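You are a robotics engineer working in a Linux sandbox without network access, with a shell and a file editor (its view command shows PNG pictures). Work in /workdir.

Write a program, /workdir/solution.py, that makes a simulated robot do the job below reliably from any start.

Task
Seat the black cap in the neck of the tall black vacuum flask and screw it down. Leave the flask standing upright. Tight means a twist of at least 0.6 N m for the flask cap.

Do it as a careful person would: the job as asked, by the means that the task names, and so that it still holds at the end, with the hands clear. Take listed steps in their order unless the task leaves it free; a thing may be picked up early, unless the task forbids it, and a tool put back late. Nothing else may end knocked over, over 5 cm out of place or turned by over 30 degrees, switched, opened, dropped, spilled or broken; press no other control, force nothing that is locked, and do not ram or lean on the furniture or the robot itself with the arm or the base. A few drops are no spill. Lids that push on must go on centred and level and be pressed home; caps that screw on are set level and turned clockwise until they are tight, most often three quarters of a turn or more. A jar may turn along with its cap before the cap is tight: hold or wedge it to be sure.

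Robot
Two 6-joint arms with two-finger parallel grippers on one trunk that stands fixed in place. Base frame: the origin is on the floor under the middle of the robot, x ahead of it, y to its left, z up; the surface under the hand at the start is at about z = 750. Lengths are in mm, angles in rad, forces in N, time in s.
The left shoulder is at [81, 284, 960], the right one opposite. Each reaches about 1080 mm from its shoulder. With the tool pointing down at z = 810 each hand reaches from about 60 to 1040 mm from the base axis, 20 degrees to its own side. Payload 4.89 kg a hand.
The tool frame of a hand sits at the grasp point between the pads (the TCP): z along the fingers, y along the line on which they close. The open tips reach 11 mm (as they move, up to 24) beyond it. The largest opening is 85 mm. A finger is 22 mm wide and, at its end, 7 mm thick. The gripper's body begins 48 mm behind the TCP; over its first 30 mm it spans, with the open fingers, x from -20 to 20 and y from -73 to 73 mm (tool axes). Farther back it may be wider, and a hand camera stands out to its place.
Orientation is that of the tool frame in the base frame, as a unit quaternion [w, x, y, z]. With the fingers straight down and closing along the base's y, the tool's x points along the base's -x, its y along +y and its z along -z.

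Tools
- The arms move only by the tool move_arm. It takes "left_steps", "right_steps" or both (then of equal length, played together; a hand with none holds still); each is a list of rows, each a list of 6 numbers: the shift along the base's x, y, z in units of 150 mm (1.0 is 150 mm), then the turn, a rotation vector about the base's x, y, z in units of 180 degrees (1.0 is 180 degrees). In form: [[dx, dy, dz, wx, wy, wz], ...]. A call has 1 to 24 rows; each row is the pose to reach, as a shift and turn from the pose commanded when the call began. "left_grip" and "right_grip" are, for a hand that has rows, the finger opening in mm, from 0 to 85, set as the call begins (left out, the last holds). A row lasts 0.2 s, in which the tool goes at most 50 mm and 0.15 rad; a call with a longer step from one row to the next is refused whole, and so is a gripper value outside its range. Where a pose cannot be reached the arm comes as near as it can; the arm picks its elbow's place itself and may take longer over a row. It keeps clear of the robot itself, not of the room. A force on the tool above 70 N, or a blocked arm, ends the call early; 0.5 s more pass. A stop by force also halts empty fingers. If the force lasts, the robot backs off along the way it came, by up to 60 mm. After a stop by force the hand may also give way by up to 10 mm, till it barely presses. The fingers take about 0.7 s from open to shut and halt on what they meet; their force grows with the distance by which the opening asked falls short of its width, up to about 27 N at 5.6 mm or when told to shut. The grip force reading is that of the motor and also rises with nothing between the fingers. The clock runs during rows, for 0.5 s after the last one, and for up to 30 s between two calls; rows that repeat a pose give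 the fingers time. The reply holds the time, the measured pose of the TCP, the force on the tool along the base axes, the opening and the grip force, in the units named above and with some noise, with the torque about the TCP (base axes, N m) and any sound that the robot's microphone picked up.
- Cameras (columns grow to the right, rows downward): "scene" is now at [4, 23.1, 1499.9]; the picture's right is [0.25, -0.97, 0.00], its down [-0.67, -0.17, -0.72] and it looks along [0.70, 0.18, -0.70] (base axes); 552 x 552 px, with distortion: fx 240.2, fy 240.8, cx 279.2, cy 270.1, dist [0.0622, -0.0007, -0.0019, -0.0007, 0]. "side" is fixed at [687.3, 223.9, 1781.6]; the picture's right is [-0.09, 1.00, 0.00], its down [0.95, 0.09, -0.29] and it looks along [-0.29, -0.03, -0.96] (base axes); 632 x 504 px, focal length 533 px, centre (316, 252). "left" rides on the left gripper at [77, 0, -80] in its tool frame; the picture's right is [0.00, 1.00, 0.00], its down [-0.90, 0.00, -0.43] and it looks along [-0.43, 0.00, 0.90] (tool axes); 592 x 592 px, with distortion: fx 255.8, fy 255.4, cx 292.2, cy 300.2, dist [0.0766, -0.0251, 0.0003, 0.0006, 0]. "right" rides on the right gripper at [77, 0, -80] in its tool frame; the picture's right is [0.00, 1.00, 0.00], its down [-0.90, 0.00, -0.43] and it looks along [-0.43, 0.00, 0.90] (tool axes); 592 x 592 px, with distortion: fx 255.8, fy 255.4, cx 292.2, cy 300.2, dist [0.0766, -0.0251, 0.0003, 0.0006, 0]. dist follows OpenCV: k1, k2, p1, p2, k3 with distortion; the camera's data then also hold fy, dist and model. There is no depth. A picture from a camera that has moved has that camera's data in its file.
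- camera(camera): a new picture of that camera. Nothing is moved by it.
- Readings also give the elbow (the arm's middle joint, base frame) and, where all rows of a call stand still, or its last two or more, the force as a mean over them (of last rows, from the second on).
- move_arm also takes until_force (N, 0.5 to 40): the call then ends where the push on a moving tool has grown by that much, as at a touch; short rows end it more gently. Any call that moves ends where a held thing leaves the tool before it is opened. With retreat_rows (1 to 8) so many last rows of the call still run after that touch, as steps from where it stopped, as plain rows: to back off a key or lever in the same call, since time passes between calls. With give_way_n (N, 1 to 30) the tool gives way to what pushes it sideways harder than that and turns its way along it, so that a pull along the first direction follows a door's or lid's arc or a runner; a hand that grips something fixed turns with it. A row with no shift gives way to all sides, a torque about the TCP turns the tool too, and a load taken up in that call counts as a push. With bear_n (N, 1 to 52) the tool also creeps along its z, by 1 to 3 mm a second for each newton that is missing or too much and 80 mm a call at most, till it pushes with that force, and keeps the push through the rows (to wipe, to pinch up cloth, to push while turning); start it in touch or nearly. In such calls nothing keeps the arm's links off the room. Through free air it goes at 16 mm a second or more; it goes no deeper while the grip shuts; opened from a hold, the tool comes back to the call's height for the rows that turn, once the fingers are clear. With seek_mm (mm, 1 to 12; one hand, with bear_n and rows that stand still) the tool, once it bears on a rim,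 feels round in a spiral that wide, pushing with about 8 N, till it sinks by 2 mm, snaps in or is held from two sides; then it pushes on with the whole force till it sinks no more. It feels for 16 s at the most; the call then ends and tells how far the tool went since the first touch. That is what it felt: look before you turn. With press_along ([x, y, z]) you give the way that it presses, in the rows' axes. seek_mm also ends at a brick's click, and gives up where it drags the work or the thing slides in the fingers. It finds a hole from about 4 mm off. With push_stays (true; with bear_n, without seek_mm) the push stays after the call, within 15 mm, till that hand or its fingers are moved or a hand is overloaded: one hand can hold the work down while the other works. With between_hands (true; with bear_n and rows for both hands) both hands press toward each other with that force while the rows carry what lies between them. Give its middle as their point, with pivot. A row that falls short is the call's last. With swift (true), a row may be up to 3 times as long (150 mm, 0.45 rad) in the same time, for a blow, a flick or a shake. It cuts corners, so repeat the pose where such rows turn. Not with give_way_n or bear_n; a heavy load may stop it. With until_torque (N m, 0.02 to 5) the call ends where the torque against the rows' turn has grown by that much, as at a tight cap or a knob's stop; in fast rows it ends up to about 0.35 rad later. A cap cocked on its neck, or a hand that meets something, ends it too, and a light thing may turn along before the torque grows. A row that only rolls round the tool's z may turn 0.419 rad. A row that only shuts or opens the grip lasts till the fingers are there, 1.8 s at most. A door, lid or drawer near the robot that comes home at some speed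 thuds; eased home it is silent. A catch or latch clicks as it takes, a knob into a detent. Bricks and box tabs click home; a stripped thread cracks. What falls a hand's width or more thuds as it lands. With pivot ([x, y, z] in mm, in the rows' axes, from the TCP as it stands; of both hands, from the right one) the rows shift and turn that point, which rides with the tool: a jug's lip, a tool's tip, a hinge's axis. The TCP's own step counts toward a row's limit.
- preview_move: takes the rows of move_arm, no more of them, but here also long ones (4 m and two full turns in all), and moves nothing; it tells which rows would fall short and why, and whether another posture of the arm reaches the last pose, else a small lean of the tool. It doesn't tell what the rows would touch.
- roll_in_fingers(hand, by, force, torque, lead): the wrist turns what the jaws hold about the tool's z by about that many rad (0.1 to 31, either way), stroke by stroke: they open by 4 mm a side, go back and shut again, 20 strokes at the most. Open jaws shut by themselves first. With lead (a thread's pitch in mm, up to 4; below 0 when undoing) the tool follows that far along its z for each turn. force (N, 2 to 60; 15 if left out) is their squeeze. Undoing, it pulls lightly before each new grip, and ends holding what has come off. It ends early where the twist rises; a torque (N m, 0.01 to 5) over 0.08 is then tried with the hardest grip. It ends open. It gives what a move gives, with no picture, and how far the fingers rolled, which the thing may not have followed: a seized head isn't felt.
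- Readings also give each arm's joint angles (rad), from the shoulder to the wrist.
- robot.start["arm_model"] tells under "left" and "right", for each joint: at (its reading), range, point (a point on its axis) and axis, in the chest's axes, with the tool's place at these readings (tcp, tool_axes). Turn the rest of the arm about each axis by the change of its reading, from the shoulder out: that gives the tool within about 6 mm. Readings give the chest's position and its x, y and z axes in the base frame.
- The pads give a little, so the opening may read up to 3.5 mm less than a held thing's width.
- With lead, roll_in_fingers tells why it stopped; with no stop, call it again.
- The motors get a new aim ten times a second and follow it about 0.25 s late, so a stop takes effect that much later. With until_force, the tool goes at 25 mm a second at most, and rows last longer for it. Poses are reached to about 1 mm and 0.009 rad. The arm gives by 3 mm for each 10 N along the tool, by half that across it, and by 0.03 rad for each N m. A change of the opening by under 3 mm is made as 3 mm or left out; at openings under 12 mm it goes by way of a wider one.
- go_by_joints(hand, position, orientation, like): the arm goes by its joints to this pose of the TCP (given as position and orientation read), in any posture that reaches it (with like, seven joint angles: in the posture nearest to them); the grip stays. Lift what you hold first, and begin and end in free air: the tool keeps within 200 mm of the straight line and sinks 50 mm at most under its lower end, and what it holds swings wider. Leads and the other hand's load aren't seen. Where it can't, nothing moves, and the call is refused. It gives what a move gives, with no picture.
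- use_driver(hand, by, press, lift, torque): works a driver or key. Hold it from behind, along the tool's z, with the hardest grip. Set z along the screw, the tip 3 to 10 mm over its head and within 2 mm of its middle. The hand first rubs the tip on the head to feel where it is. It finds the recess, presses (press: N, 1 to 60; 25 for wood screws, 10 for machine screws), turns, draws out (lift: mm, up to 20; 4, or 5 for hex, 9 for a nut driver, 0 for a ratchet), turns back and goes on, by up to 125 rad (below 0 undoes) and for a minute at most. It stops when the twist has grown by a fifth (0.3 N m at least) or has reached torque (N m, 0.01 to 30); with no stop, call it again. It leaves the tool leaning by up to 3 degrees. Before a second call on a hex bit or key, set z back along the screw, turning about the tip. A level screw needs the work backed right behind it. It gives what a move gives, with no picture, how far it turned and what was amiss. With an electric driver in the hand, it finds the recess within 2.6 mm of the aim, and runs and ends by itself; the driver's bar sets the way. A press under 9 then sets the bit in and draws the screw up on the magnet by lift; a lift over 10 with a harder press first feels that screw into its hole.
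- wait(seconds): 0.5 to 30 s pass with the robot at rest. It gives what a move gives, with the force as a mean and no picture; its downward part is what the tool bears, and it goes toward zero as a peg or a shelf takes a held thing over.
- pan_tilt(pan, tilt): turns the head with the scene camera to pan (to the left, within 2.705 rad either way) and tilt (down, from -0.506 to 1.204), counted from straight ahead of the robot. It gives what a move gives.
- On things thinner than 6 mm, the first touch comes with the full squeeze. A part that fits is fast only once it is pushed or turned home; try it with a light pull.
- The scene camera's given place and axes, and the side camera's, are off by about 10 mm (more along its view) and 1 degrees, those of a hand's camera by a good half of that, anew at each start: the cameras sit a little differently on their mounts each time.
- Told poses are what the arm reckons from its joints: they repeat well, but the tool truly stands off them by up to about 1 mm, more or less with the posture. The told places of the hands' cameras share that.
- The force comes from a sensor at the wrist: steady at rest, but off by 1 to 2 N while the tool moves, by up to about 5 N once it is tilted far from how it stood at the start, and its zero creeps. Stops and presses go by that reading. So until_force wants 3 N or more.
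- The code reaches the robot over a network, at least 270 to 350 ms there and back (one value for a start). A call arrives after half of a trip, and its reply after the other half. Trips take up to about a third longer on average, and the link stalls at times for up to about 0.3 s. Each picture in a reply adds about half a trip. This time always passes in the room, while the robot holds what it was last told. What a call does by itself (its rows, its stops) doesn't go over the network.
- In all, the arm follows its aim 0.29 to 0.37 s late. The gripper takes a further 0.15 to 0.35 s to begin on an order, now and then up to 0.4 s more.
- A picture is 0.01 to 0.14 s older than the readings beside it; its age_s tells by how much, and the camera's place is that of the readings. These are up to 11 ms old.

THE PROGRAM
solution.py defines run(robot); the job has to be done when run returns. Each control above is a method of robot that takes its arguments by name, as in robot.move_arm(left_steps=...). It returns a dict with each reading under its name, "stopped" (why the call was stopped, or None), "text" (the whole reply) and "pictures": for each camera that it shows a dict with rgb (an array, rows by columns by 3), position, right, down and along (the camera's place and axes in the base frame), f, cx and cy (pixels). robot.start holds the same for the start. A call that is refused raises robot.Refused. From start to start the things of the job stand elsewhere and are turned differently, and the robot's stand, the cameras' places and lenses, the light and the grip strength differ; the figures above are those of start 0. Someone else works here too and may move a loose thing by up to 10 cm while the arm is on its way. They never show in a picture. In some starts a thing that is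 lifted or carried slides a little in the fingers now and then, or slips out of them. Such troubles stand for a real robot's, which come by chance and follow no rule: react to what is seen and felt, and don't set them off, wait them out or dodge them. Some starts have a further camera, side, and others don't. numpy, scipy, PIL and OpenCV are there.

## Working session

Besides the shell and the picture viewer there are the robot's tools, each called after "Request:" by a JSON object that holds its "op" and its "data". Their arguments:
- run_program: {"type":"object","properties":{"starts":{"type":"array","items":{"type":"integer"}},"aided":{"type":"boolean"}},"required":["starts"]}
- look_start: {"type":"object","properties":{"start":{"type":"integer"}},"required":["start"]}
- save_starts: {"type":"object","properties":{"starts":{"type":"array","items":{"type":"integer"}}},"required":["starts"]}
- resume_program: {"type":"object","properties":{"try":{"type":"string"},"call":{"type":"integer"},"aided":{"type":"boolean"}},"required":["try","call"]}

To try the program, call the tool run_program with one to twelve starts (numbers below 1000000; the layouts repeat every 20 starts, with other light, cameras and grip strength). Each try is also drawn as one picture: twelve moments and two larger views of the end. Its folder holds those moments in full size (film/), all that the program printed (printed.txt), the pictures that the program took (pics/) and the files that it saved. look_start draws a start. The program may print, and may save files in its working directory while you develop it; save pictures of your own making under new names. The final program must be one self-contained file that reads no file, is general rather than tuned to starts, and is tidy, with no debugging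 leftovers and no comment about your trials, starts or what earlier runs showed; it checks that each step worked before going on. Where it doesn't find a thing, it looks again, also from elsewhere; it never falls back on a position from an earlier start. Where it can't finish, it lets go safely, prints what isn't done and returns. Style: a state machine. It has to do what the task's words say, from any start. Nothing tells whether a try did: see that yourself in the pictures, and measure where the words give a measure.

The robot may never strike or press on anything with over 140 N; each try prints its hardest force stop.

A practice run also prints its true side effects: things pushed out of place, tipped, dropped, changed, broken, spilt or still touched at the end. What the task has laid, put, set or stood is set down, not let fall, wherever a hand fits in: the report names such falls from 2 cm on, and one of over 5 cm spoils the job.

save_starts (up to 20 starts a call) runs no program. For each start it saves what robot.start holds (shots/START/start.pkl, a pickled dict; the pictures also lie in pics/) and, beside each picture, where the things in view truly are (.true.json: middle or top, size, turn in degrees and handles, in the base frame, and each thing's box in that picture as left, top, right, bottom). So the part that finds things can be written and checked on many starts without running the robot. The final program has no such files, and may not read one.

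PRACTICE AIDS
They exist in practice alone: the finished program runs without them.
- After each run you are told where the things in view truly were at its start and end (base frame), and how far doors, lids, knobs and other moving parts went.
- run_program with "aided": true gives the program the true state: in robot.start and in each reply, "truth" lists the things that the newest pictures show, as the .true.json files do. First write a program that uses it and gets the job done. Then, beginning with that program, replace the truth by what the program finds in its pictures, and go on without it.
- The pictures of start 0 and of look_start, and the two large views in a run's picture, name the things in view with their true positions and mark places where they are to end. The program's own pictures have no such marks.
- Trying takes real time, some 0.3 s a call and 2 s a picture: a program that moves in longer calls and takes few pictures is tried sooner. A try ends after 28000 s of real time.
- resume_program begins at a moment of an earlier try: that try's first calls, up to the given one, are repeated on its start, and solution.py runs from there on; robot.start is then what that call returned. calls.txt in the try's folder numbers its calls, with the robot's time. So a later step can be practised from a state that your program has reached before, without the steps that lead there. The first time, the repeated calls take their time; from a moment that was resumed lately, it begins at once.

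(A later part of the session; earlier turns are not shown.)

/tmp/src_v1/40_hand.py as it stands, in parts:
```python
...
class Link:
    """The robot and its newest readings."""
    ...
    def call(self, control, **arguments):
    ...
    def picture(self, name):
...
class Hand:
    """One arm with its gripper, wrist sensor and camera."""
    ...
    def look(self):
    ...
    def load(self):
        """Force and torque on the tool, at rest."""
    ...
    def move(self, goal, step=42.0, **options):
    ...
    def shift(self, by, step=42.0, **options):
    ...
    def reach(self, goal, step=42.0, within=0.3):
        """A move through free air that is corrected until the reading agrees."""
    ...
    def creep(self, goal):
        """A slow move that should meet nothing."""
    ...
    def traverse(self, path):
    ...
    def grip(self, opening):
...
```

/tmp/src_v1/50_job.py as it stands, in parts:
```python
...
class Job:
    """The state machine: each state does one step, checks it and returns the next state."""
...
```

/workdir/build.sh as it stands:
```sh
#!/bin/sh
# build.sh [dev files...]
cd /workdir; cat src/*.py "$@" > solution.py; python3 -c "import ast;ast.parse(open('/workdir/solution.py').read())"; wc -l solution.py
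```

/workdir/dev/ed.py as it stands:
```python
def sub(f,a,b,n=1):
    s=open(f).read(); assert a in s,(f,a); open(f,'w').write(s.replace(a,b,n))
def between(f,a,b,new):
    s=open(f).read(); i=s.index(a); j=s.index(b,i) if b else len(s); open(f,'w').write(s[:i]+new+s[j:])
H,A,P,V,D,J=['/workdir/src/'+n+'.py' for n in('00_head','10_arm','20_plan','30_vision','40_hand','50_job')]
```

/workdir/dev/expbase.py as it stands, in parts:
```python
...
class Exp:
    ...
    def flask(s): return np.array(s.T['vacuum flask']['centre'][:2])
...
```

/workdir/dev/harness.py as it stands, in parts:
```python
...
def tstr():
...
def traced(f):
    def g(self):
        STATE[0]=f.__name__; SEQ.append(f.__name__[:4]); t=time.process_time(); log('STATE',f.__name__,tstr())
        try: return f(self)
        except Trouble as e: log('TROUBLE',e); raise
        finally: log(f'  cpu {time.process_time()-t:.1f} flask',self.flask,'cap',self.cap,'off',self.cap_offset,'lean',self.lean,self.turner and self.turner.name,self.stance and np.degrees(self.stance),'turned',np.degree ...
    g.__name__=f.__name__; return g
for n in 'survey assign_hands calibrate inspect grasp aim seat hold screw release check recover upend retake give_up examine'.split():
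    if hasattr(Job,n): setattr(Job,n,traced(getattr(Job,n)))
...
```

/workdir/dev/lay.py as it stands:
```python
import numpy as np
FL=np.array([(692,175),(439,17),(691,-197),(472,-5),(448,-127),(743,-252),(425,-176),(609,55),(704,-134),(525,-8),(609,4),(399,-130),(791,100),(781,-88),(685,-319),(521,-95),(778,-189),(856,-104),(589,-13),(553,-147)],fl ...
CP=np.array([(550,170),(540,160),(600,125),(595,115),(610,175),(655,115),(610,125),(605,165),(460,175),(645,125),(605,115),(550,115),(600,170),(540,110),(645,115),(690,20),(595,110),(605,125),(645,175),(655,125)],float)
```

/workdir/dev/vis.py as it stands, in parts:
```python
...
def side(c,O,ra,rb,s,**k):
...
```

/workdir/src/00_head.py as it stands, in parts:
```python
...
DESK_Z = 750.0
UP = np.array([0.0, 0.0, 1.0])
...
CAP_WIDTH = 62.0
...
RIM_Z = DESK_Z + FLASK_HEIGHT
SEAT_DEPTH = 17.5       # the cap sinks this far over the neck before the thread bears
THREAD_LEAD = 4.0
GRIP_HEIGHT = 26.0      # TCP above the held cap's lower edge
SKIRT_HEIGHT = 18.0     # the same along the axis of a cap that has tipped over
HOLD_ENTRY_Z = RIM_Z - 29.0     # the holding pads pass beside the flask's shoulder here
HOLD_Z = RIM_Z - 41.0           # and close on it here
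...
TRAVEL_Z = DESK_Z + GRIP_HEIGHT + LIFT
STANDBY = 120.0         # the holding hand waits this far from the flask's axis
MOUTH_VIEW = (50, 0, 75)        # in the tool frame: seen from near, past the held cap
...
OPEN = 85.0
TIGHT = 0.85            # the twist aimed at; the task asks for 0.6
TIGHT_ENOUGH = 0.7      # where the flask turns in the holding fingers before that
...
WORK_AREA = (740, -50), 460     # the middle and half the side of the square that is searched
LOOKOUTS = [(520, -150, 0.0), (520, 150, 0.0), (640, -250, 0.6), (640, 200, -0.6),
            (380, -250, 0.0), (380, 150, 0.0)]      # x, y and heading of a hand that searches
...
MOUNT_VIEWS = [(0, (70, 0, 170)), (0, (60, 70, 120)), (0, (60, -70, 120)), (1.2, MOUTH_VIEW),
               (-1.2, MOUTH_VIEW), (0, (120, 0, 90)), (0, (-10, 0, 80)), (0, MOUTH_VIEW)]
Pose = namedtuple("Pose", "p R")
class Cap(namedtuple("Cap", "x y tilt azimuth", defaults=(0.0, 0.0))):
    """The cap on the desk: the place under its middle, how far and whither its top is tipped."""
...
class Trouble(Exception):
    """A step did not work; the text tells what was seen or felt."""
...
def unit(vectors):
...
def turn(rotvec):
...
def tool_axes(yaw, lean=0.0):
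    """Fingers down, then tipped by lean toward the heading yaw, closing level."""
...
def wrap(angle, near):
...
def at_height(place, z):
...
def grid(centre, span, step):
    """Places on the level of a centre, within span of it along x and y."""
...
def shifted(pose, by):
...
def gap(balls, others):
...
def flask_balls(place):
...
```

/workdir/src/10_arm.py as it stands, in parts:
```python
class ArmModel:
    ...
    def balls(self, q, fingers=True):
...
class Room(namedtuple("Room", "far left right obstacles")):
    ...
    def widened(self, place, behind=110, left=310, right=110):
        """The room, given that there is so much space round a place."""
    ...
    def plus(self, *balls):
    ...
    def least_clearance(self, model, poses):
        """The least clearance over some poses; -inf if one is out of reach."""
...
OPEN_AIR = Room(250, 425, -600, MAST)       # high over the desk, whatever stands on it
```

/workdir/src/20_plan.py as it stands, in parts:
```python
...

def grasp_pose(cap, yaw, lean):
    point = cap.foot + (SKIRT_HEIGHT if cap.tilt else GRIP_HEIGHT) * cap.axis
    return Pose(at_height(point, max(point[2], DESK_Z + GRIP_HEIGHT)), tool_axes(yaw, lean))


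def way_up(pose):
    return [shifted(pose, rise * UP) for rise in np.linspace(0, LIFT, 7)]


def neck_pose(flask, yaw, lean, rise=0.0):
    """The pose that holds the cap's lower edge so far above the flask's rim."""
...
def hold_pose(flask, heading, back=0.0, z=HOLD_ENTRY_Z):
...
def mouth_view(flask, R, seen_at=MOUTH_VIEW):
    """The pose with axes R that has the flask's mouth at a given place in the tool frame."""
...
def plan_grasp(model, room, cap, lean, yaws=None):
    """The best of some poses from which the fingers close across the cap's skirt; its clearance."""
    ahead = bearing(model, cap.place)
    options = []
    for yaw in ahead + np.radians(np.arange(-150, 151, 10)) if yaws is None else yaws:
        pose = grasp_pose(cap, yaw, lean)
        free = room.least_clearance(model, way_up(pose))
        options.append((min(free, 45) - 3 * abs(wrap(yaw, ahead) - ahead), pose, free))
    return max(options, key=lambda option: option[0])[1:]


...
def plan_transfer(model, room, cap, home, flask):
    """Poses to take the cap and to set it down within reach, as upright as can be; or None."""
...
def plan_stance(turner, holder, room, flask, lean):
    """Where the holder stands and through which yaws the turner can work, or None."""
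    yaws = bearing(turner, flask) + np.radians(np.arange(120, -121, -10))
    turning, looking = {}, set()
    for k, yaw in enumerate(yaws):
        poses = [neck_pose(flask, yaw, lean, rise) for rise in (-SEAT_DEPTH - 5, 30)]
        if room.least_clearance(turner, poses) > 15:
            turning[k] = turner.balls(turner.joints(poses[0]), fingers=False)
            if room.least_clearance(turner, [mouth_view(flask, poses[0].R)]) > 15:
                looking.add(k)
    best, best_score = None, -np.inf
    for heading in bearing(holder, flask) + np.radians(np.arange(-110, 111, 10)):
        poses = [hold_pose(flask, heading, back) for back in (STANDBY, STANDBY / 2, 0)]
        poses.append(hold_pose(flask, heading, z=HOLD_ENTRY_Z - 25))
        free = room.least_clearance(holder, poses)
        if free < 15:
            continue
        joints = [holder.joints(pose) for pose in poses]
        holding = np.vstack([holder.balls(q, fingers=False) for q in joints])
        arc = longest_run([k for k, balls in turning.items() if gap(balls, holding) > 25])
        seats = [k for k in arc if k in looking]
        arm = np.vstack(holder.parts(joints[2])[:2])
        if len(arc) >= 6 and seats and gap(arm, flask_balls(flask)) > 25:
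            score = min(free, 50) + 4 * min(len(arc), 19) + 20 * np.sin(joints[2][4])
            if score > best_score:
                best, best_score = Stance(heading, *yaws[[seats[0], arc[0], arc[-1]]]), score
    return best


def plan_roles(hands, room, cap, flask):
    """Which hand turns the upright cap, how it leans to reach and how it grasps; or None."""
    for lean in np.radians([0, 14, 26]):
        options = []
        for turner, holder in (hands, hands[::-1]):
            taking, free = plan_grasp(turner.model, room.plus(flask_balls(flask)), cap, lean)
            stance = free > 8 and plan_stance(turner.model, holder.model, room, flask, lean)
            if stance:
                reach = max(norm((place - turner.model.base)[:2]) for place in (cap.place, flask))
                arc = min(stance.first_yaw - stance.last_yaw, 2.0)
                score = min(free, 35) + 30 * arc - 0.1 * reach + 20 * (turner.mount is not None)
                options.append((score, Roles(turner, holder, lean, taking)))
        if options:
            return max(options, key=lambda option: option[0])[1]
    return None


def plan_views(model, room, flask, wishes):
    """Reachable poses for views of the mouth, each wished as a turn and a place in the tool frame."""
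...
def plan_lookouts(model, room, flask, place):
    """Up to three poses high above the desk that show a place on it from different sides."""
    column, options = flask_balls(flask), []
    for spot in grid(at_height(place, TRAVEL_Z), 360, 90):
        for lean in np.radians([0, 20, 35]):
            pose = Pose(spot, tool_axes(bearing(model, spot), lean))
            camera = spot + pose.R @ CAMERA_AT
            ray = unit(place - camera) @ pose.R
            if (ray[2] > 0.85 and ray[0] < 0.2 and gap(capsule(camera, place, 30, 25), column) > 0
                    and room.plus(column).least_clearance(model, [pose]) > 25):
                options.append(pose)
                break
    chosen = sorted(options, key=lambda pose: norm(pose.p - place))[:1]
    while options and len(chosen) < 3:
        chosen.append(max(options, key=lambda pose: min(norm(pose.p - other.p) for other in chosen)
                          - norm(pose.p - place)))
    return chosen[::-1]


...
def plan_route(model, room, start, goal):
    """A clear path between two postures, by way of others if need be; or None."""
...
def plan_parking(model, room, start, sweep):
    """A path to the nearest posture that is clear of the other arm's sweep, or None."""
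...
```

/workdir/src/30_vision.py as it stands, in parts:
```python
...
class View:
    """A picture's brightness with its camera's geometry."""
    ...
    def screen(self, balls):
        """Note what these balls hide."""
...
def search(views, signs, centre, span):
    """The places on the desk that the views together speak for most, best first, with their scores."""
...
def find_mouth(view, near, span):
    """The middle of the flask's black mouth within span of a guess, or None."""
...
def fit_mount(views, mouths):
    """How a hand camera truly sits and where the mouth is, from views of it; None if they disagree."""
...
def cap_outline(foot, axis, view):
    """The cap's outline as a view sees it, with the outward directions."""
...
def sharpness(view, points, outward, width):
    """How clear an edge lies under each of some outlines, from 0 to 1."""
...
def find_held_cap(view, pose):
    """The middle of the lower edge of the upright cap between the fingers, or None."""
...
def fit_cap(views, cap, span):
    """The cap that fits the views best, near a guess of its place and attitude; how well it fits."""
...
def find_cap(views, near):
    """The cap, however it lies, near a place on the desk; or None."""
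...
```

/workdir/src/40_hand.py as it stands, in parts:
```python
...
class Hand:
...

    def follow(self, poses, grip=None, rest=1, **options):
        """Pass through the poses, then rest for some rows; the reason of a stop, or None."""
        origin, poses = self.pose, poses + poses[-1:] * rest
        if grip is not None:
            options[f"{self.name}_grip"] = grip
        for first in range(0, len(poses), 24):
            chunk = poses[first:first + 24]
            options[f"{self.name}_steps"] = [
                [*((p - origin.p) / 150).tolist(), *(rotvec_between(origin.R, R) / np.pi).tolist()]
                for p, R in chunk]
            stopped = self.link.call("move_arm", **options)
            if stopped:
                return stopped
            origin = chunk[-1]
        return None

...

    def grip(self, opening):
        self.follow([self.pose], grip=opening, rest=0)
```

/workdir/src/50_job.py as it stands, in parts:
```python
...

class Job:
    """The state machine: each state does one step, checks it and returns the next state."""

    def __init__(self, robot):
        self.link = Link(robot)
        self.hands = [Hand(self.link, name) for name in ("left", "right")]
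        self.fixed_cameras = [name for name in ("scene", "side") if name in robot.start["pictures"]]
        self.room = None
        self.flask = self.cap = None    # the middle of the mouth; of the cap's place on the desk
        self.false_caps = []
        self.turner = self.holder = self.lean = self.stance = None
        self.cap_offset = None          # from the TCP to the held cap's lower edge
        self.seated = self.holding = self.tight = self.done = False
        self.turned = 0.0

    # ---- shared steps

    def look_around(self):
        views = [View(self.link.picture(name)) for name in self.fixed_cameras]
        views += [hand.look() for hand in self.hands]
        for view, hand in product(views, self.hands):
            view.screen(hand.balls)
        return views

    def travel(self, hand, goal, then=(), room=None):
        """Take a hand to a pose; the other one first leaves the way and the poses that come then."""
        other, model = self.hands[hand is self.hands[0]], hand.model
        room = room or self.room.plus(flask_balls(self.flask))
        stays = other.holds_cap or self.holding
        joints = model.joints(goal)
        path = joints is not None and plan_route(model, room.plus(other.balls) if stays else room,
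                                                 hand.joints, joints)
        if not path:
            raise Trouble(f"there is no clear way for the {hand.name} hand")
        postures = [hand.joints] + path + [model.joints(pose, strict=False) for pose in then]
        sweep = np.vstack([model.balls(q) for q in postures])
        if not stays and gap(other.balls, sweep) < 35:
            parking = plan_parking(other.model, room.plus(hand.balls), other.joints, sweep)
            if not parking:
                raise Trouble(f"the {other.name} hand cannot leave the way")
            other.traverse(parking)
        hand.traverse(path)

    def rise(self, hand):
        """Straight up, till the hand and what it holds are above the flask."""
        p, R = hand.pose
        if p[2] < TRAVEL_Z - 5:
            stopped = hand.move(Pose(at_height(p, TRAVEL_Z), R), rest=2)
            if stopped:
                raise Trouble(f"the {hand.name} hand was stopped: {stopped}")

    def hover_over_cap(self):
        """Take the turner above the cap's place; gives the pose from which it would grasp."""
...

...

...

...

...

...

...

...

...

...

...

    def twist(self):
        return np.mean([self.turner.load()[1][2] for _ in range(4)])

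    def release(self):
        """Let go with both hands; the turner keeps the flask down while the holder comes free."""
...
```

```bash
cd /workdir && python3 - <<'E'
import sys; sys.path.insert(0,'dev')
from ed import *
sub(H,"STANDBY = 120.0","STANDBY = 100.0")
sub(P,"np.radians([0, 14, 26])","np.radians([0, 14, 26, 36])")
sub(P,"len(arc) >= 6","len(arc) >= 5")
sub(P,"    for spot in grid(at_height(place, TRAVEL_Z), 360, 90):\n","    spots = grid(at_height(place, TRAVEL_Z), 360, 90)\n    for spot in spots[spots[:, 0] > 300]:\n")
between(J,"class Job:",None,'''class Job:
    """The state machine: each state does one step, checks it and returns the next state."""

    def __init__(self, robot):
        self.link = Link(robot)
        self.hands = [Hand(self.link, name) for name in ("left", "right")]
        self.fixed_cameras = [name for name in ("scene", "side") if name in robot.start["pictures"]]
        self.room = OPEN_AIR
        self.flask = None               # the middle of its mouth
        self.leads = []                 # places where the cap may be, the likeliest first
        self.cap = self.home = None     # how it lies on the desk; where it was first found
        self.turner = self.holder = self.lean = self.stance = None
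        self.taking = self.putting = None       # poses to lift the cap and to set it down
        self.cap_offset = None          # from the TCP to the held cap's lower edge
        self.turned = 0.0
        self.misses = 0                 # tries to seat the cap since it was picked up
        self.seated = self.holding = self.tight = self.done = False

    # ---- shared steps

    def look_around(self, hands):
        views = [View(self.link.picture(name)) for name in self.fixed_cameras] + [hand.look() for hand in hands]
        for view, hand in product(views, self.hands):
            view.screen(hand.balls)
        return views

    def spot_parts(self, views, doubt):
        """Take the flask's rough place and leads for the cap from some views, if the flask stands out."""
        (best, flask), (second, _) = search(views, flask_signs, *WORK_AREA)[:2]
        if best < 0.5 - doubt or best - second < 0.2 - doubt:
            return False
        self.flask, self.room = at_height(flask, RIM_Z), self.room.widened(flask)
        for view in views:
            view.screen(flask_balls(flask) + [0, 0, 0, 25])
        peaks = search(views, cap_signs, *WORK_AREA)[:4]
        self.leads = [place for score, place in peaks if score > 0.4 - doubt]
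        return True

    def travel(self, hand, goal, then=(), room=None):
        """Take a hand to a pose; the other one first leaves the way and the poses that come then."""
        other, model = self.hands[hand is self.hands[0]], hand.model
        room = room or self.room.plus(flask_balls(self.flask))
        stays = other.holds_cap or self.holding
        joints = model.joints(goal)
        path = joints is not None and plan_route(model, room.plus(other.balls) if stays else room,
                                                 hand.joints, joints)
        if not path:
            raise Trouble(f"there is no clear way for the {hand.name} hand")
        postures = [hand.joints] + path + [model.joints(pose, strict=False) for pose in then]
        sweep = np.vstack([model.balls(q) for q in postures])
        if not stays and gap(other.balls, sweep) < 35:
            parking = plan_parking(other.model, room.plus(hand.balls), other.joints, sweep)
            if not parking:
                raise Trouble(f"the {other.name} hand cannot leave the way")
            other.traverse(parking)
        hand.traverse(path)

    def hover(self, pose):
        """Take the turner high above a pose on the desk."""
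        self.travel(self.turner, way_up(pose)[-1], way_up(pose))

    def rise(self, hand):
        """Straight up, till the hand and what it holds are above the flask."""
        p, R = hand.pose
        if p[2] < TRAVEL_Z - 5:
            stopped = hand.move(Pose(at_height(p, TRAVEL_Z), R), rest=2)
            if stopped:
                raise Trouble(f"the {hand.name} hand was stopped: {stopped}")

    def spot_mouth(self):
        """Look for the mouth from so high up that it is found even if the flask was moved."""
        for pose in plan_views(self.turner.model, self.room, self.flask, [(0, (70, 0, 190)), (0.8, (100, 0, 150))]):
            self.travel(self.turner, pose)
            mouth = find_mouth(self.turner.look(), self.flask, 135)
            if mouth is not None:
                self.flask, self.room = mouth, self.room.widened(mouth)
                return True
        return False

    def pick_up(self):
        """Go down on the cap with a look at each halt, grip it by its skirt and lift it."""
        turner, goal = self.turner, self.taking
        self.hover(goal)
        for rise in (130, 60):
            turner.creep(shifted(goal, rise * UP))
            cap, share = fit_cap([turner.look()], self.cap, 20)
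            if share < 0.45:
                raise Trouble("the cap no longer lies under the hand")
            swing = turn((cap.azimuth - self.cap.azimuth) * UP)
            self.cap, goal = cap, Pose(grip_point(cap), swing @ goal.R)
        turner.reach(shifted(goal, 60 * UP), within=0.6)
        turner.creep(goal)
        turner.grip_cap()
        self.rise(turner)

    def set_down(self):
        """Lower the held cap till it touches the desk, and leave it there."""
        self.rise(self.turner)
        self.hover(self.putting)
        self.turner.creep(shifted(self.putting, 45 * UP))
        self.turner.move(shifted(self.putting, -14 * UP), step=4, until_force=4)
        self.turner.grip(OPEN)
        self.turner.creep(shifted(self.turner.pose, 60 * UP))
        self.rise(self.turner)

    def regrip(self, yaw):
        """Take the seated cap anew at a yaw; gives the twist read with no load."""
        turner, stance = self.turner, self.stance
        depth = SEAT_DEPTH + THREAD_LEAD * np.clip(self.turned / (2 * np.pi), 0, 1)
        now = wrap(turner.yaw, (stance.first_yaw + stance.last_yaw) / 2)
        poses = [neck_pose(self.flask, way, self.lean, -depth)
                 for way in np.linspace(now, yaw, 2 + int(abs(yaw - now) / 0.13))]
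        turner.grip(CAP_WIDTH + 14)
        turner.reach(poses[0], step=8, within=2)
        turner.follow(poses[1:])
        turner.reach(poses[-1], within=0.6)
        slack = turner.twist()
        turner.grip_cap()
        turner.shift(-1.5 * UP)
        return slack

    def spin(self, angle, step, **options):
        """Turn the gripped cap clockwise along its thread; gives how far, and the reason of a stop."""
        (p, R), yaw = self.turner.pose, self.turner.yaw
        poses = [Pose(p - THREAD_LEAD * way / (2 * np.pi) * UP, turn(-way * UP) @ R)
                 for way in np.linspace(0, angle, int(np.ceil(abs(angle) / step)) + 1)[1:]]
        stopped = self.turner.follow(poses, **options)
        if not self.turner.holds_cap:
            raise Trouble("the fingers lost the cap")
        turned = wrap(yaw - self.turner.yaw, angle / 2)
        self.turned += turned
        return turned, stopped

    def free_flask(self):
        """Take the holder away; the turner keeps the flask down while the fingers come free."""
        turner, holder = self.turner, self.holder
        press = 6 * UP * turner.holds_cap
        turner.shift(-press, step=2)
        holder.grip(OPEN)
        for _ in range(12):
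            holder.shift(4 * UP, rest=2)
            if holder.pose.p[2] > HOLD_ENTRY_Z - 6 and holder.load()[0][2] > -6:
                break
        else:
            raise Trouble("the holding hand does not come free")
        holder.reach(Pose(at_height(holder.pose.p, HOLD_ENTRY_Z), holder.pose.R), step=4, within=1)
        holder.creep(hold_pose(self.flask, self.stance.heading, STANDBY))
        self.holding = False
        turner.shift(press, step=2)

    def let_go(self):
        """Empty the hands and take them clear; a cap that is not on the flask goes back on the desk."""
        if self.holding:
            self.free_flask()
        if self.turner is None:
            return
        if self.turner.holds_cap and not self.seated:
            self.set_down()
        else:
            self.turner.grip(OPEN)
            if self.turner.pose.p[2] < TRAVEL_Z - 60:
                self.turner.creep(shifted(self.turner.pose, 55 * UP))
            self.rise(self.turner)

    # ---- states

    def survey(self):
        """Find both parts roughly from where the cameras are."""
        found = self.spot_parts(self.look_around(self.hands), doubt=0.0)
        return self.pinpoint if found and self.leads else self.sweep

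    def sweep(self):
        """Find both parts roughly from lookouts all over the desk."""
        views = []
        for x, y, yaw in LOOKOUTS:
            hand = self.hands[y < 0]
            self.link.call("pan_tilt", pan=float(np.arctan2(y, x)), tilt=0.85)
            self.travel(hand, Pose(np.array([x, y, 1230.0]), tool_axes(yaw)), room=OPEN_AIR)
            views += self.look_around([hand])
        if not self.spot_parts(views, doubt=0.15):
            raise Trouble("the flask is not to be seen")
        return self.pinpoint

    def pinpoint(self):
        """Find the flask's mouth with the camera of the hand that is to turn the cap."""
        if self.turner is None:
            guess = Cap(*(self.leads + [self.flask])[0][:2])
            roles = plan_roles(self.hands, self.room.widened(guess.place), guess, self.flask)
            self.turner = roles.turner if roles else self.hands[int(self.flask[1] < 0)]
        if self.spot_mouth():
            return self.calibrate if self.turner.mount is None else self.inspect
        covered, self.misses = self.stance is not None and self.misses >= 0, -1
        return self.retake if covered else self.sweep

    def calibrate(self):
        """Look at the mouth from all round, to learn how the turner's camera sits."""
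        poses, views, mouths = plan_views(self.turner.model, self.room, self.flask, MOUNT_VIEWS), [], []
        for pose in poses:
            self.travel(self.turner, pose, poses)
            view = self.turner.look()
            mouth = find_mouth(view, self.flask, 25)
            if mouth is not None:
                views.append(view)
                mouths.append(mouth)
        found = len(views) >= 5 and fit_mount(views, mouths)
        if not found:
            raise Trouble("the pictures of the mouth do not agree")
        self.turner.mount, self.flask = found
        return self.inspect

    def inspect(self):
        """Look at the leads from several sides, to learn where and how the cap lies."""
        for lead in self.leads:
            views = []
            for pose in plan_lookouts(self.turner.model, self.room, self.flask, lead):
                self.travel(self.turner, pose)
                views.append(self.turner.look())
            self.cap = find_cap(views, lead) if views else None
            if self.cap:
                break
        else:
            return self.sweep
        if self.home is None:
            self.home, self.room = self.cap.place, self.room.widened(self.cap.place)
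        self.leads = [self.cap.place]
        return self.assign_hands

    def assign_hands(self):
        """Choose the turner, or else a hand that first stands the cap up within its reach.

        A cap that has rolled away may lie against something, so the hands try to keep on its near side.
        """
        for space in (35, 110):
            room = self.room.widened(self.cap.place, space, space, space)
            roles = not self.cap.tilt and plan_roles(self.hands, room, self.cap, self.flask)
            if roles:
                self.turner, self.holder, self.lean, self.taking = roles
                self.room, self.putting = room, self.taking
                return self.pinpoint if self.turner.mount is None else self.grasp
            for hand in sorted(self.hands, key=lambda hand: hand is not self.turner):
                poses = plan_transfer(hand.model, room.plus(flask_balls(self.flask)), self.cap, self.home, self.flask)
                if poses:
                    self.room, self.turner, (self.taking, self.putting) = room, hand, poses
                    return self.pinpoint if hand.mount is None else self.transfer
        raise Trouble("the cap is out of reach")

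    def transfer(self):
        """Set the cap down near its first place, tipped toward upright."""
        self.pick_up()
        self.set_down()
        self.leads = [at_height(self.putting.p, DESK_Z)]
        return self.inspect

    def grasp(self):
        self.pick_up()
        self.misses = 0
        return self.aim

    def retake(self):
        """Grip the cap where it lies on the flask."""
        pose = neck_pose(self.flask, self.stance.seat_yaw, self.lean, -SEAT_DEPTH)
        self.travel(self.turner, shifted(pose, 75 * UP), [pose])
        self.turner.creep(pose)
        self.turner.grip_cap()
        if self.seated:
            return self.hold
        self.rise(self.turner)
        return self.aim

    def aim(self):
        """Carry the cap beside the mouth and measure both in one picture."""
        turner = self.turner
        stance = plan_stance(turner.model, self.holder.model, self.room, self.flask, self.lean)
        if stance is None:
            raise Trouble("the hands find no room at the flask")
        self.stance, on_neck = stance, neck_pose(self.flask, stance.seat_yaw, self.lean, -SEAT_DEPTH)
        self.travel(turner, mouth_view(self.flask, on_neck.R), [on_neck])
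        view = turner.look()
        foot, mouth = find_held_cap(view, turner.pose), find_mouth(view, self.flask, 20)
        if not turner.holds_cap or foot is None:
            raise Trouble("the cap is not held level")
        if mouth is None:
            if not self.spot_mouth():
                raise Trouble("the flask's mouth is not to be seen")
            return self.aim
        self.cap_offset = on_neck.R @ turner.pose.R.T @ (foot - turner.pose.p)
        moved, self.flask = norm(mouth - self.flask) > 8, mouth
        return self.aim if moved else self.seat

    def seat(self):
        """Lower the cap over the neck; where it lands on the rim, feel which way it has to go."""
        turner = self.turner
        on_rim = Pose(self.flask - self.cap_offset, tool_axes(self.stance.seat_yaw, self.lean))
        turner.reach(shifted(on_rim, 30 * UP), within=1)
        touched = turner.move(shifted(on_rim, 6 * UP), step=4, until_force=4)
        for _ in range(0 if touched else 6):
            turner.reach(shifted(on_rim, 5 * UP))
            _, torque = turner.load()
            turner.move(shifted(on_rim, -(SEAT_DEPTH + 7) * UP), step=2, until_force=4)
            depth = on_rim.p[2] - turner.pose.p[2]
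            if turner.holds_cap and abs(depth - SEAT_DEPTH) < 4:
                self.flask = at_height(turner.pose.p + self.cap_offset, RIM_Z)
                self.seated, self.turned = True, 0.0
                turner.shift(-1.5 * UP)
                return self.hold
            if not turner.holds_cap or abs(depth) > 4:
                break
            turner.shift(-3.5 * UP, step=1.5, rest=2)
            lever = np.cross(UP, turner.load()[1] - torque)
            turner.shift(7 * UP)
            on_rim = shifted(on_rim, 0.8 * unit(lever))
        self.misses += 1
        if not turner.holds_cap or self.misses > 1:
            raise Trouble("the cap did not go over the neck")
        self.rise(turner)
        return self.aim

    def hold(self):
        """Take the flask by its shoulder with the other hand and press it onto the desk."""
        holder, heading = self.holder, self.stance.heading
        self.travel(holder, hold_pose(self.flask, heading, STANDBY))
        holder.reach(hold_pose(self.flask, heading, STANDBY), within=0.6)
        self.holding = True
        holder.creep(hold_pose(self.flask, heading))
        holder.move(hold_pose(self.flask, heading, z=HOLD_Z), step=3, until_force=7)
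        holder.grip(0)
        if holder.width < 76:
            raise Trouble(f"the holding fingers closed to {holder.width:.0f} mm, not on the flask")
        holder.shift(-8 * UP, step=2)
        return self.screw

    def screw(self):
        """Turn the cap clockwise stroke by stroke, at the end in small steps, till it is tight."""
        stance, left, small_steps = self.stance, 0.0, None
        while self.turned < 4 * np.pi:
            if left < 0.05:
                slack, left = self.regrip(stance.first_yaw), stance.first_yaw - stance.last_yaw
            if small_steps is None:
                turned, stopped = self.spin(left, step=0.1, until_torque=0.2)
                small_steps = 0 if stopped else None
            else:
                turned, _ = self.spin(0.04, step=0.02)
                twist, small_steps = self.turner.twist() - slack, small_steps + 1
                if twist > 0.45 and self.turned < np.pi:
                    return self.unscrew
                if twist >= TIGHT or (small_steps >= 48 and twist >= TIGHT_ENOUGH):
                    print(f"The cap turned by {np.degrees(self.turned):.0f} degrees and bore {twist:.2f} N m.")
                    self.tight = True
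                    return self.release
                if small_steps >= 5 and twist < 0.12:
                    small_steps = None
                elif small_steps in (16, 24, 32):
                    self.holder.shift(-2.5 * UP)
            left -= turned
        raise Trouble("the cap turns without getting tight")

    def unscrew(self):
        """Back off a cap that jammed long before it was down, to seat it anew."""
        stance = self.stance
        for _ in range(6):
            self.regrip(stance.last_yaw)
            self.spin(-min(stance.first_yaw - stance.last_yaw, self.turned + 0.5), step=0.1)
            if self.turned < -0.3:
                break
        self.free_flask()
        self.seated = False
        raise Trouble("the cap jammed on the neck")

    def release(self):
        self.let_go()
        return self.check

    def check(self):
        """See that the flask stands as before, with the cap on its neck."""
        self.turner.reach(shifted(self.turner.pose, 30 * UP), within=3)
        view = self.turner.look()
        outline = cap_outline(self.flask - (SEAT_DEPTH + THREAD_LEAD) * UP, UP, view)
        shifts = grid(np.zeros(3), 8, 1)[:, None]
        self.done = (sharpness(view, outline[0] + shifts, outline[1], 1.2).max() > 0.3
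                     and find_mouth(view, self.flask, 10) is None)
        return None

    def recover(self):
        """After a trouble, empty the hands and let things come to rest, to begin again."""
        self.let_go()
        self.link.call("wait", seconds=3)
        return self.check if self.tight else self.retake if self.seated else self.survey

    def report(self):
        if self.done:
            return "Done: the cap is screwed tight and the flask stands upright."
        if self.tight:
            return "Not done: the cap was tightened, but the flask is not seen standing with it."
        if self.seated:
            return "Not done: the cap sits on the flask but is not tight."
        return "Not done: the cap is neither seated on the flask nor screwed down."


def run(robot):
    job = Job(robot)
    state, visits = job.survey, Counter()
    while state and visits[state] < MAX_VISITS:
        visits[state] += 1
        try:
            state = state()
        except Trouble as trouble:
            print(f"{state.__name__}: {trouble}")
            state = job.recover
    if state:
        try:
            job.let_go()
        except Trouble as trouble:
            print(f"letting go: {trouble}")
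    print(job.report())
''')
sub(D,'''    def grip(self, opening):
        self.follow([self.pose], grip=opening, rest=0)
''','''    def grip(self, opening):
        self.follow([self.pose], grip=opening, rest=0)

    def grip_cap(self):
        self.grip(0)
        if not self.holds_cap:
            raise Trouble(f"the fingers closed to {self.width:.0f} mm, not on the cap")
''')
sub(D,'''    def follow(''','''    def twist(self):
        return np.mean([self.load()[1][2] for _ in range(4)])

    def follow(''')
between(P,"def grasp_pose","def way_up",'''def grip_point(cap):
    point = cap.foot + (SKIRT_HEIGHT if cap.tilt else GRIP_HEIGHT) * cap.axis
    return at_height(point, max(point[2], DESK_Z + GRIP_HEIGHT))


''')
sub(P,"pose = grasp_pose(cap, yaw, lean)","pose = Pose(grip_point(cap), tool_axes(yaw, lean))")
sub('dev/harness.py',"'survey assign_hands calibrate inspect grasp aim seat hold screw release check recover upend retake give_up examine'","'survey sweep pinpoint assign_hands calibrate inspect transfer grasp aim seat hold screw unscrew release check recover retake'")
sub('dev/harness.py',"'cap',self.cap,","'cap',self.cap and np.array([*self.cap[:2],*np.degrees(self.cap[2:])]),'leads',[tuple(int(c) for c in l[:2]) for l in self.leads],")
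E
cat > dev/drop.py <<'E'
# ======== dev: drop the cap on purpose, several times, to practise finding and righting it
SAVE.update(['inspect','survey','sweep','transfer','grasp'])
MAX_VISITS=25
DROPS=[3]; RNG=[None]
def _grasp(self,_o=Job.grasp):
    nxt=_o(self); t=self.turner
    if RNG[0] is None: RNG[0]=np.random.default_rng(int(self.link.reading['time_s']*1000))
    r=RNG[0]
    if DROPS[0]==0: print('END'); self.putting=self.taking; self.let_go(); return None
    DROPS[0]-=1
    for _ in range(50):
        p=at_height(self.home,DESK_Z+r.uniform(120,330))+[r.uniform(-60,60),r.uniform(-120,60),0]
        pose=Pose(p,tool_axes(r.uniform(-3,3),r.uniform(-1.5,1.5)))
        if norm((p-self.flask)[:2])>130 and self.room.plus(flask_balls(self.flask)).least_clearance(t.model,[pose,Pose(at_height(p,TRAVEL_Z),pose.R)])>25: break
    else: raise Trouble('no drop pose')
    self.travel(t,Pose(at_height(p,TRAVEL_Z),pose.R),[pose]); t.move(pose); t.grip(OPEN)
    self.link.call('wait',seconds=2); self.link.picture('scene'); print('dropped',tstr()[-45:])
    return self.recover
_grasp.__name__='grasp'; Job.grasp=_grasp
E
./build.sh dev/harness.py dev/drop.py && python3 dev/tplan.py | cut -c1-150 | grep -c NO
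```

```text
1305 solution.py
0
```

Request:
{"op": "run_program", "data": {"starts": [104,105,107], "aided": true}}

```text
start 104: the program ran to its end; ended at 382 s after 155 calls; force stops 4, the hardest at 267 N; side effects: flask/cap tipped; flask/cap is still touched; picture: runs/019_start104/film.png
truly, at the start (base frame, mm): vacuum flask middle [448.0, -127.0, 897.0], turned 53.0 degrees
truly, at the end (base frame, mm): vacuum flask middle [448.0, -127.0, 897.0], turned 53.0 degrees; flask cap middle [588.0, 190.0, 1124.0], turned -119.0 degrees
dropped 53.0 t0 cap [574.0, 193.0, 775.0] y154.0 t139
recover: the left hand was stopped on its way
recover: the left hand was stopped on its way
recover: the left hand was stopped on its way
recover: the left hand was stopped on its way
recover: the left hand was stopped on its way
recover: the left hand was stopped on its way
recover: the left hand was stopped on its way
recover: the left hand was stopped on its way
transfer: the left hand was stopped on its way
transfer: the left hand fell short of its goal
recover: the left hand fell short of its goal
recover: the left hand fell short of its goal
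recover: the left hand fell short of its goal
recover: the left hand fell short of its goal
recover: the left hand fell short of its goal
recover: the left hand fell short of its goal
recover: the left hand fell short of its goal
recover: the left hand fell short of its goal
recover: the left hand fell short of its goal
recover: the left hand fell short of its goal
recover: the left hand fell short of its goal
recover: the left hand fell short of its goal
recover: the left hand fell short of its goal
recover: the left hand fell short of its goal
recover: the left hand fell short of its goal
letting go: the left hand fell short of its goal
Not done: the cap is neither seated on the flask nor screwed down.
surv pinp cali insp assi pinp cali insp assi gras reco reco reco reco reco reco reco reco reco surv pinp insp assi tran reco surv pinp insp assi tran reco reco reco reco reco reco reco reco reco reco reco reco reco reco reco 382.0 va [448.0, -127.0, 897.0] y53.0 t0 cap [588.0, 190.0, 1124.0] y-119.0 t43

start 105: the program ran to its end; ended at 2229 s after 1069 calls; force stops 0; side effects: flask/cap tipped; flask/cap is still touched; flask/cap was dropped, not set down; picture: runs/019_start105/film.png
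truly, at the start (base frame, mm): vacuum flask middle [743.0, -252.0, 897.0], turned -140.0 degrees
truly, at the end (base frame, mm): vacuum flask middle [742.0, -252.0, 897.0], turned -140.0 degrees
dropped 140.0 t0 cap [686.0, 117.0, 773.0] y-137.0 t0
dropped -140.0 t0 cap [567.0, -180.0, 773.0] y48.0 t0
dropped 40.0 t0 cap [695.0, 12.0, 773.0] y-109.0 t180
transfer: the right hand was stopped on its way
transfer: the right hand was stopped: stopped in row 5 (right hand): the held thing left the tool; the commanded pose is now the measured one
transfer: the right hand was stopped on its way
END
grasp: the right hand was stopped on its way
transfer: the right hand was stopped: stopped in row 11 (right hand): the held thing left the tool; the commanded pose is now the measured one
assign_hands: the cap is out of reach
assign_hands: the cap is out of reach
assign_hands: the cap is out of reach
assign_hands: the cap is out of reach
assign_hands: the cap is out of reach
assign_hands: the cap is out of reach
Not done: the cap is neither seated on the flask nor screwed down.
surv pinp cali insp assi gras reco surv swee pinp insp assi gras reco surv pinp insp assi gras reco surv pinp insp assi tran reco surv swee pinp insp assi tran reco surv pinp insp assi tran reco surv swee pinp insp assi gras reco surv pinp insp assi tran reco surv swee pinp insp assi reco surv swee pinp insp assi reco surv swee pinp insp swee pinp insp assi reco surv swee pinp insp swee pinp insp assi reco surv swee pinp insp swee pinp insp swee pinp insp swee pinp insp swee pinp insp swee pinp insp swee pinp insp assi reco surv swee pinp insp swee pinp insp assi reco surv swee pinp insp swee pinp insp swee 2228.6 va [742.0, -252.0, 897.0] y-140.0 t0 cap [493.0, 48.0, 776.0] y-78.0 t152

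start 107: the program ran to its end; ended at 1016 s after 357 calls; force stops 0; side effects: flask/cap tipped; flask/cap is still touched; picture: runs/019_start107/film.png
truly, at the start (base frame, mm): vacuum flask middle [609.0, 55.0, 897.0], turned 20.0 degrees
truly, at the end (base frame, mm): vacuum flask middle [609.0, 55.0, 897.0], turned 20.0 degrees; flask cap middle [593.0, 253.0, 1148.0], turned 148.0 degrees
grasp: the left hand was stopped: stopped in row 18 (left hand): the held thing left the tool; the commanded pose is now the measured one
transfer: the cap no longer lies under the hand
transfer: the left hand was stopped: stopped in row 5 (left hand): the held thing left the tool; the commanded pose is now the measured one
transfer: the left hand was stopped on its way
transfer: the left hand was stopped: stopped in row 11 (left hand): the held thing left the tool; the commanded pose is now the measured one
transfer: the left hand was stopped: stopped in row 21 (left hand): the held thing left the tool; the commanded pose is now the measured one
dropped 0.0 t0 cap [576.0, 159.0, 773.0] y-102.0 t180
transfer: the left hand fell short of its goal
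recover: the left hand fell short of its goal
recover: the left hand fell short of its goal
recover: the left hand fell short of its goal
recover: the left hand fell short of its goal
recover: the left hand fell short of its goal
recover: the left hand fell short of its goal
recover: the left hand fell short of its goal
recover: the left hand fell short of its goal
recover: the left hand fell short of its goal
recover: the left hand fell short of its goal
recover: the left hand fell short of its goal
recover: the left hand fell short of its goal
recover: the left hand fell short of its goal
recover: the left hand fell short of its goal
recover: the left hand fell short of its goal
recover: the left hand fell short of its goal
recover: the left hand fell short of its goal
recover: the left hand fell short of its goal
letting go: the left hand fell short of its goal
Not done: the cap is neither seated on the flask nor screwed down.
surv pinp cali insp assi gras reco surv pinp insp assi tran insp assi tran reco surv pinp insp assi tran reco surv pinp insp assi tran insp assi tran reco surv pinp insp assi tran insp assi tran insp assi tran reco surv pinp insp assi tran reco surv swee pinp insp assi gras reco surv pinp insp assi tran reco reco reco reco reco reco reco reco reco reco reco reco reco reco reco reco reco reco 1016.0 va [609.0, 55.0, 897.0] y20.0 t0 cap [593.0, 253.0, 1148.0] y148.0 t83
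```

```bash
cd /workdir && sed -n '/STATE grasp/,$p' runs/019_start104/log.txt | grep -v "pic \|cpu 0.0" | cut -c1-215 | head -60 | cut -c1-215
```

```text
STATE grasp va [448.0, -127.0, 897.0] y53.0 t0 cap [600.0, 170.0, 773.0] y90.0 t0
   142.5 move l n3 [600.6, 169.2, 1121.0] w85.3 g0.0 F[0.4, -0.2, -0.8] T[0.02, 0.07, 0.0] 
   152.3 move l n12 [601.2, 168.9, 906.0] w85.3 g0.0 F[0.8, -0.1, -0.1] T[0.01, 0.13, 0.02] 
   157.0 move l n5 [599.6, 169.1, 835.7] w85.3 g0.0 F[0.3, 0.4, 0.2] T[-0.07, 0.04, 0.01] 
   159.3 move l n3 [600.6, 170.1, 836.0] w85.3 g0.0 F[0.3, -0.4, 0.0] T[0.05, 0.04, 0.01] 
   162.9 move l n5 [600.6, 169.8, 775.9] w85.3 g0.0 F[0.3, 0.0, 0.0] T[-0.02, 0.05, 0.02] 
   165.1 move l n1 [600.5, 169.8, 776.1] w61.2 g23.5 F[0.5, -0.2, 0.2] T[-0.01, 0.07, 0.02] 
   168.3 move l n11 [599.9, 169.4, 1120.6] w61.5 g24.4 F[0.6, -0.2, -0.7] T[0.0, 0.09, 0.0] 
  cpu 0.4 flask [ 448.17 -127.07 1045.  ] cap [600.3 169.8   0.    0. ] leads [(600, 168)] off None lean 0.0 left None turned 0.0
   173.2 move l n19 [590.9, 225.9, 1120.8] w61.5 g23.6 F[-1.8, -1.7, 3.1] T[-0.2, 0.35, 0.05] 
   175.4 move l n7 [591.4, 225.5, 910.9] w61.5 g23.7 F[-2.3, -1.2, 3.2] T[-0.22, 0.34, -0.08] 
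   177.2 move l n1 [598.2, 224.9, 912.4] w83.2 g0.1 F[10.9, 3.7, 10.7] T[-0.29, 1.07, -0.68] 
   180.1 wait l n0 [595.7, 224.8, 909.7] w83.5 g0.2 F[22.9, -12.6, -3.9] T[-0.24, -0.5, 1.16] 
STATE recover va [448.0, -127.0, 897.0] y53.0 t0 cap [574.0, 193.0, 775.0] y154.0 t139
   181.8 move l n1 [594.9, 225.4, 910.4] w84.1 g0.1 F[18.6, -9.5, -3.2] T[-0.27, -0.46, 0.75] 
   182.9 move l n4 [599.6, 224.0, 908.5] w84.1 g0.0 F[20.6, -14.3, -1.6] T[-0.23, -0.25, 1.33] STOP stopped in row 1 (left hand): the force on the tool changed 
TROUBLE the left hand was stopped on its way
STATE recover va [448.0, -127.0, 897.0] y53.0 t0 cap [574.0, 193.0, 775.0] y154.0 t139
   184.1 move l n1 [600.1, 225.0, 911.4] w83.5 g0.1 F[6.2, 1.8, 7.8] T[-0.27, 0.76, -0.45] 
   185.0 move l n4 [601.7, 224.8, 911.0] w84.7 g0.1 F[7.4, -4.8, 0.3] T[-0.21, -0.02, 0.34] STOP stopped in row 1 (left hand): the arm was blocked; the comma
TROUBLE the left hand was stopped on its way
STATE recover va [448.0, -127.0, 897.0] y53.0 t0 cap [574.0, 193.0, 775.0] y154.0 t139
   186.2 move l n1 [604.9, 224.4, 911.5] w83.5 g0.0 F[7.4, 1.9, 9.0] T[-0.27, 0.88, -0.48] 
   187.2 move l n4 [606.1, 224.5, 911.3] w84.7 g0.1 F[6.9, -5.6, 0.8] T[-0.23, 0.02, 0.35] STOP stopped in row 1 (left hand): the arm was blocked; the comma
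TROUBLE the left hand was stopped on its way
STATE recover va [448.0, -127.0, 897.0] y53.0 t0 cap [574.0, 193.0, 775.0] y154.0 t139
   188.4 move l n1 [608.9, 224.2, 912.9] w84.1 g0.1 F[5.0, 2.2, 8.5] T[-0.33, 0.83, -0.48] 
   189.4 move l n4 [610.9, 223.7, 911.4] w84.7 g0.1 F[6.6, -5.6, 0.3] T[-0.17, -0.07, 0.36] STOP stopped in row 1 (left hand): the arm was blocked; the comma
TROUBLE the left hand was stopped on its way
STATE recover va [448.0, -127.0, 897.0] y53.0 t0 cap [574.0, 193.0, 775.0] y154.0 t139
   190.6 move l n1 [614.8, 222.4, 909.6] w84.7 g0.0 F[25.0, -9.1, 23.2] T[-0.23, 2.67, 0.98] 
   191.6 move l n4 [616.9, 223.2, 909.6] w84.4 g0.0 F[12.7, -6.0, -0.5] T[-0.21, -0.11, 0.51] STOP stopped in row 1 (left hand): the arm was blocked; the comma
TROUBLE the left hand was stopped on its way
STATE recover va [448.0, -127.0, 897.0] y53.0 t0 cap [574.0, 193.0, 775.0] y154.0 t139
   192.8 move l n1 [623.9, 220.7, 906.3] w83.5 g0.1 F[48.6, -29.3, 21.6] T[-0.18, 2.69, 3.44] 
   193.8 move l n4 [634.8, 220.9, 907.3] w81.5 g0.1 F[22.2, 7.2, 19.2] T[-0.45, 2.26, -0.66] STOP stopped in row 1 (left hand): the arm was blocked; the comma
TROUBLE the left hand was stopped on its way
STATE recover va [448.0, -127.0, 897.0] y53.0 t0 cap [574.0, 193.0, 775.0] y154.0 t139
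   195.3 move l n1 [652.8, 230.6, 912.8] w80.9 g0.0 F[9.3, 3.8, 14.6] T[-0.37, 1.66, -0.67] STOP stopped in row 1 (left hand): the force on the tool passed i
   196.4 move l n4 [673.2, 230.0, 910.6] w77.7 g0.1 F[47.4, -16.9, 4.1] T[-0.18, 0.68, 2.81] STOP stopped in row 1 (left hand): the force on the tool passed i
TROUBLE the left hand was stopped on its way
STATE recover va [448.0, -127.0, 897.0] y53.0 t0 cap [589.0, 200.0, 775.0] y160.0 t139
   198.7 move l n1 [760.9, 275.2, 909.0] w61.2 g0.0 F[34.1, 14.9, -55.4] T[0.97, -3.86, -0.63] STOP stopped in row 1 (left hand): the force on the tool passed i
   203.0 move l n4 [873.7, 349.8, 810.9] w36.0 g0.1 F[8.0, 3.0, 0.4] T[-0.68, -0.19, -0.36] STOP stopped in row 1 (left hand): the force on the tool changed 
TROUBLE the left hand was stopped on its way
STATE recover va [448.0, -127.0, 897.0] y53.0 t0 cap [589.0, 200.0, 775.0] y160.0 t139
   206.1 move l n1 [896.4, 364.6, 805.4] w52.8 g0.0 F[-3.8, -2.6, 2.8] T[-0.19, -0.08, -0.32] STOP stopped in row 1 (left hand): the force on the tool passed i
   209.4 move l n4 [898.7, 368.7, 860.9] w52.8 g0.1 F[-2.2, -2.9, 1.4] T[-0.02, -0.08, -0.13] 
   210.8 move l n9 [898.4, 368.7, 897.8] w52.8 g0.1 F[-1.7, -2.5, 2.8] T[-0.21, 0.04, -0.1] 
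   214.8 wait l n0 [898.5, 368.7, 897.7] w52.8 g0.1 F[-2.1, -2.0, 2.4] T[-0.17, -0.01, -0.19] 
STATE survey va [448.0, -127.0, 897.0] y53.0 t0 cap [589.0, 200.0, 775.0] y160.0 t139
  cpu 1.4 flask [ 448. -134. 1045.] cap [600.3 169.8   0.    0. ] leads [(600, 194)] off None lean 0.0 left None turned 0.0
STATE pinpoint va [448.0, -127.0, 897.0] y53.0 t0 cap [589.0, 200.0, 775.0] y160.0 t139
   224.2 move l n24 [468.9, -153.6, 1245.7] w52.8 g0.1 F[0.0, 0.0, 0.5] T[0.0, 0.03, 0.01] 
   225.4 move l n1 [469.0, -153.8, 1245.5] w52.8 g0.0 F[0.3, 0.1, 0.6] T[0.0, 0.07, 0.0] 
  cpu 0.5 flask [ 448.53 -126.97 1045.  ] cap [600.3 169.8   0.    0. ] leads [(600, 194)] off None lean 0.0 left None turned 0.0
STATE inspect va [448.0, -127.0, 897.0] y53.0 t0 cap [589.0, 200.0, 775.0] y160.0 t139
   229.5 move l n10 [420.0, 104.1, 1121.1] w52.8 g0.0 F[0.2, -0.8, 0.3] T[0.1, 0.01, 0.01] 
   232.5 move l n7 [510.0, -76.2, 1120.3] w52.8 g0.1 F[0.7, 0.1, -0.7] T[-0.03, 0.11, 0.0] 
   236.2 move l n10 [599.7, 194.3, 1121.3] w52.8 g0.0 F[-0.7, -0.3, 0.1] T[0.04, -0.08, 0.01] 
```

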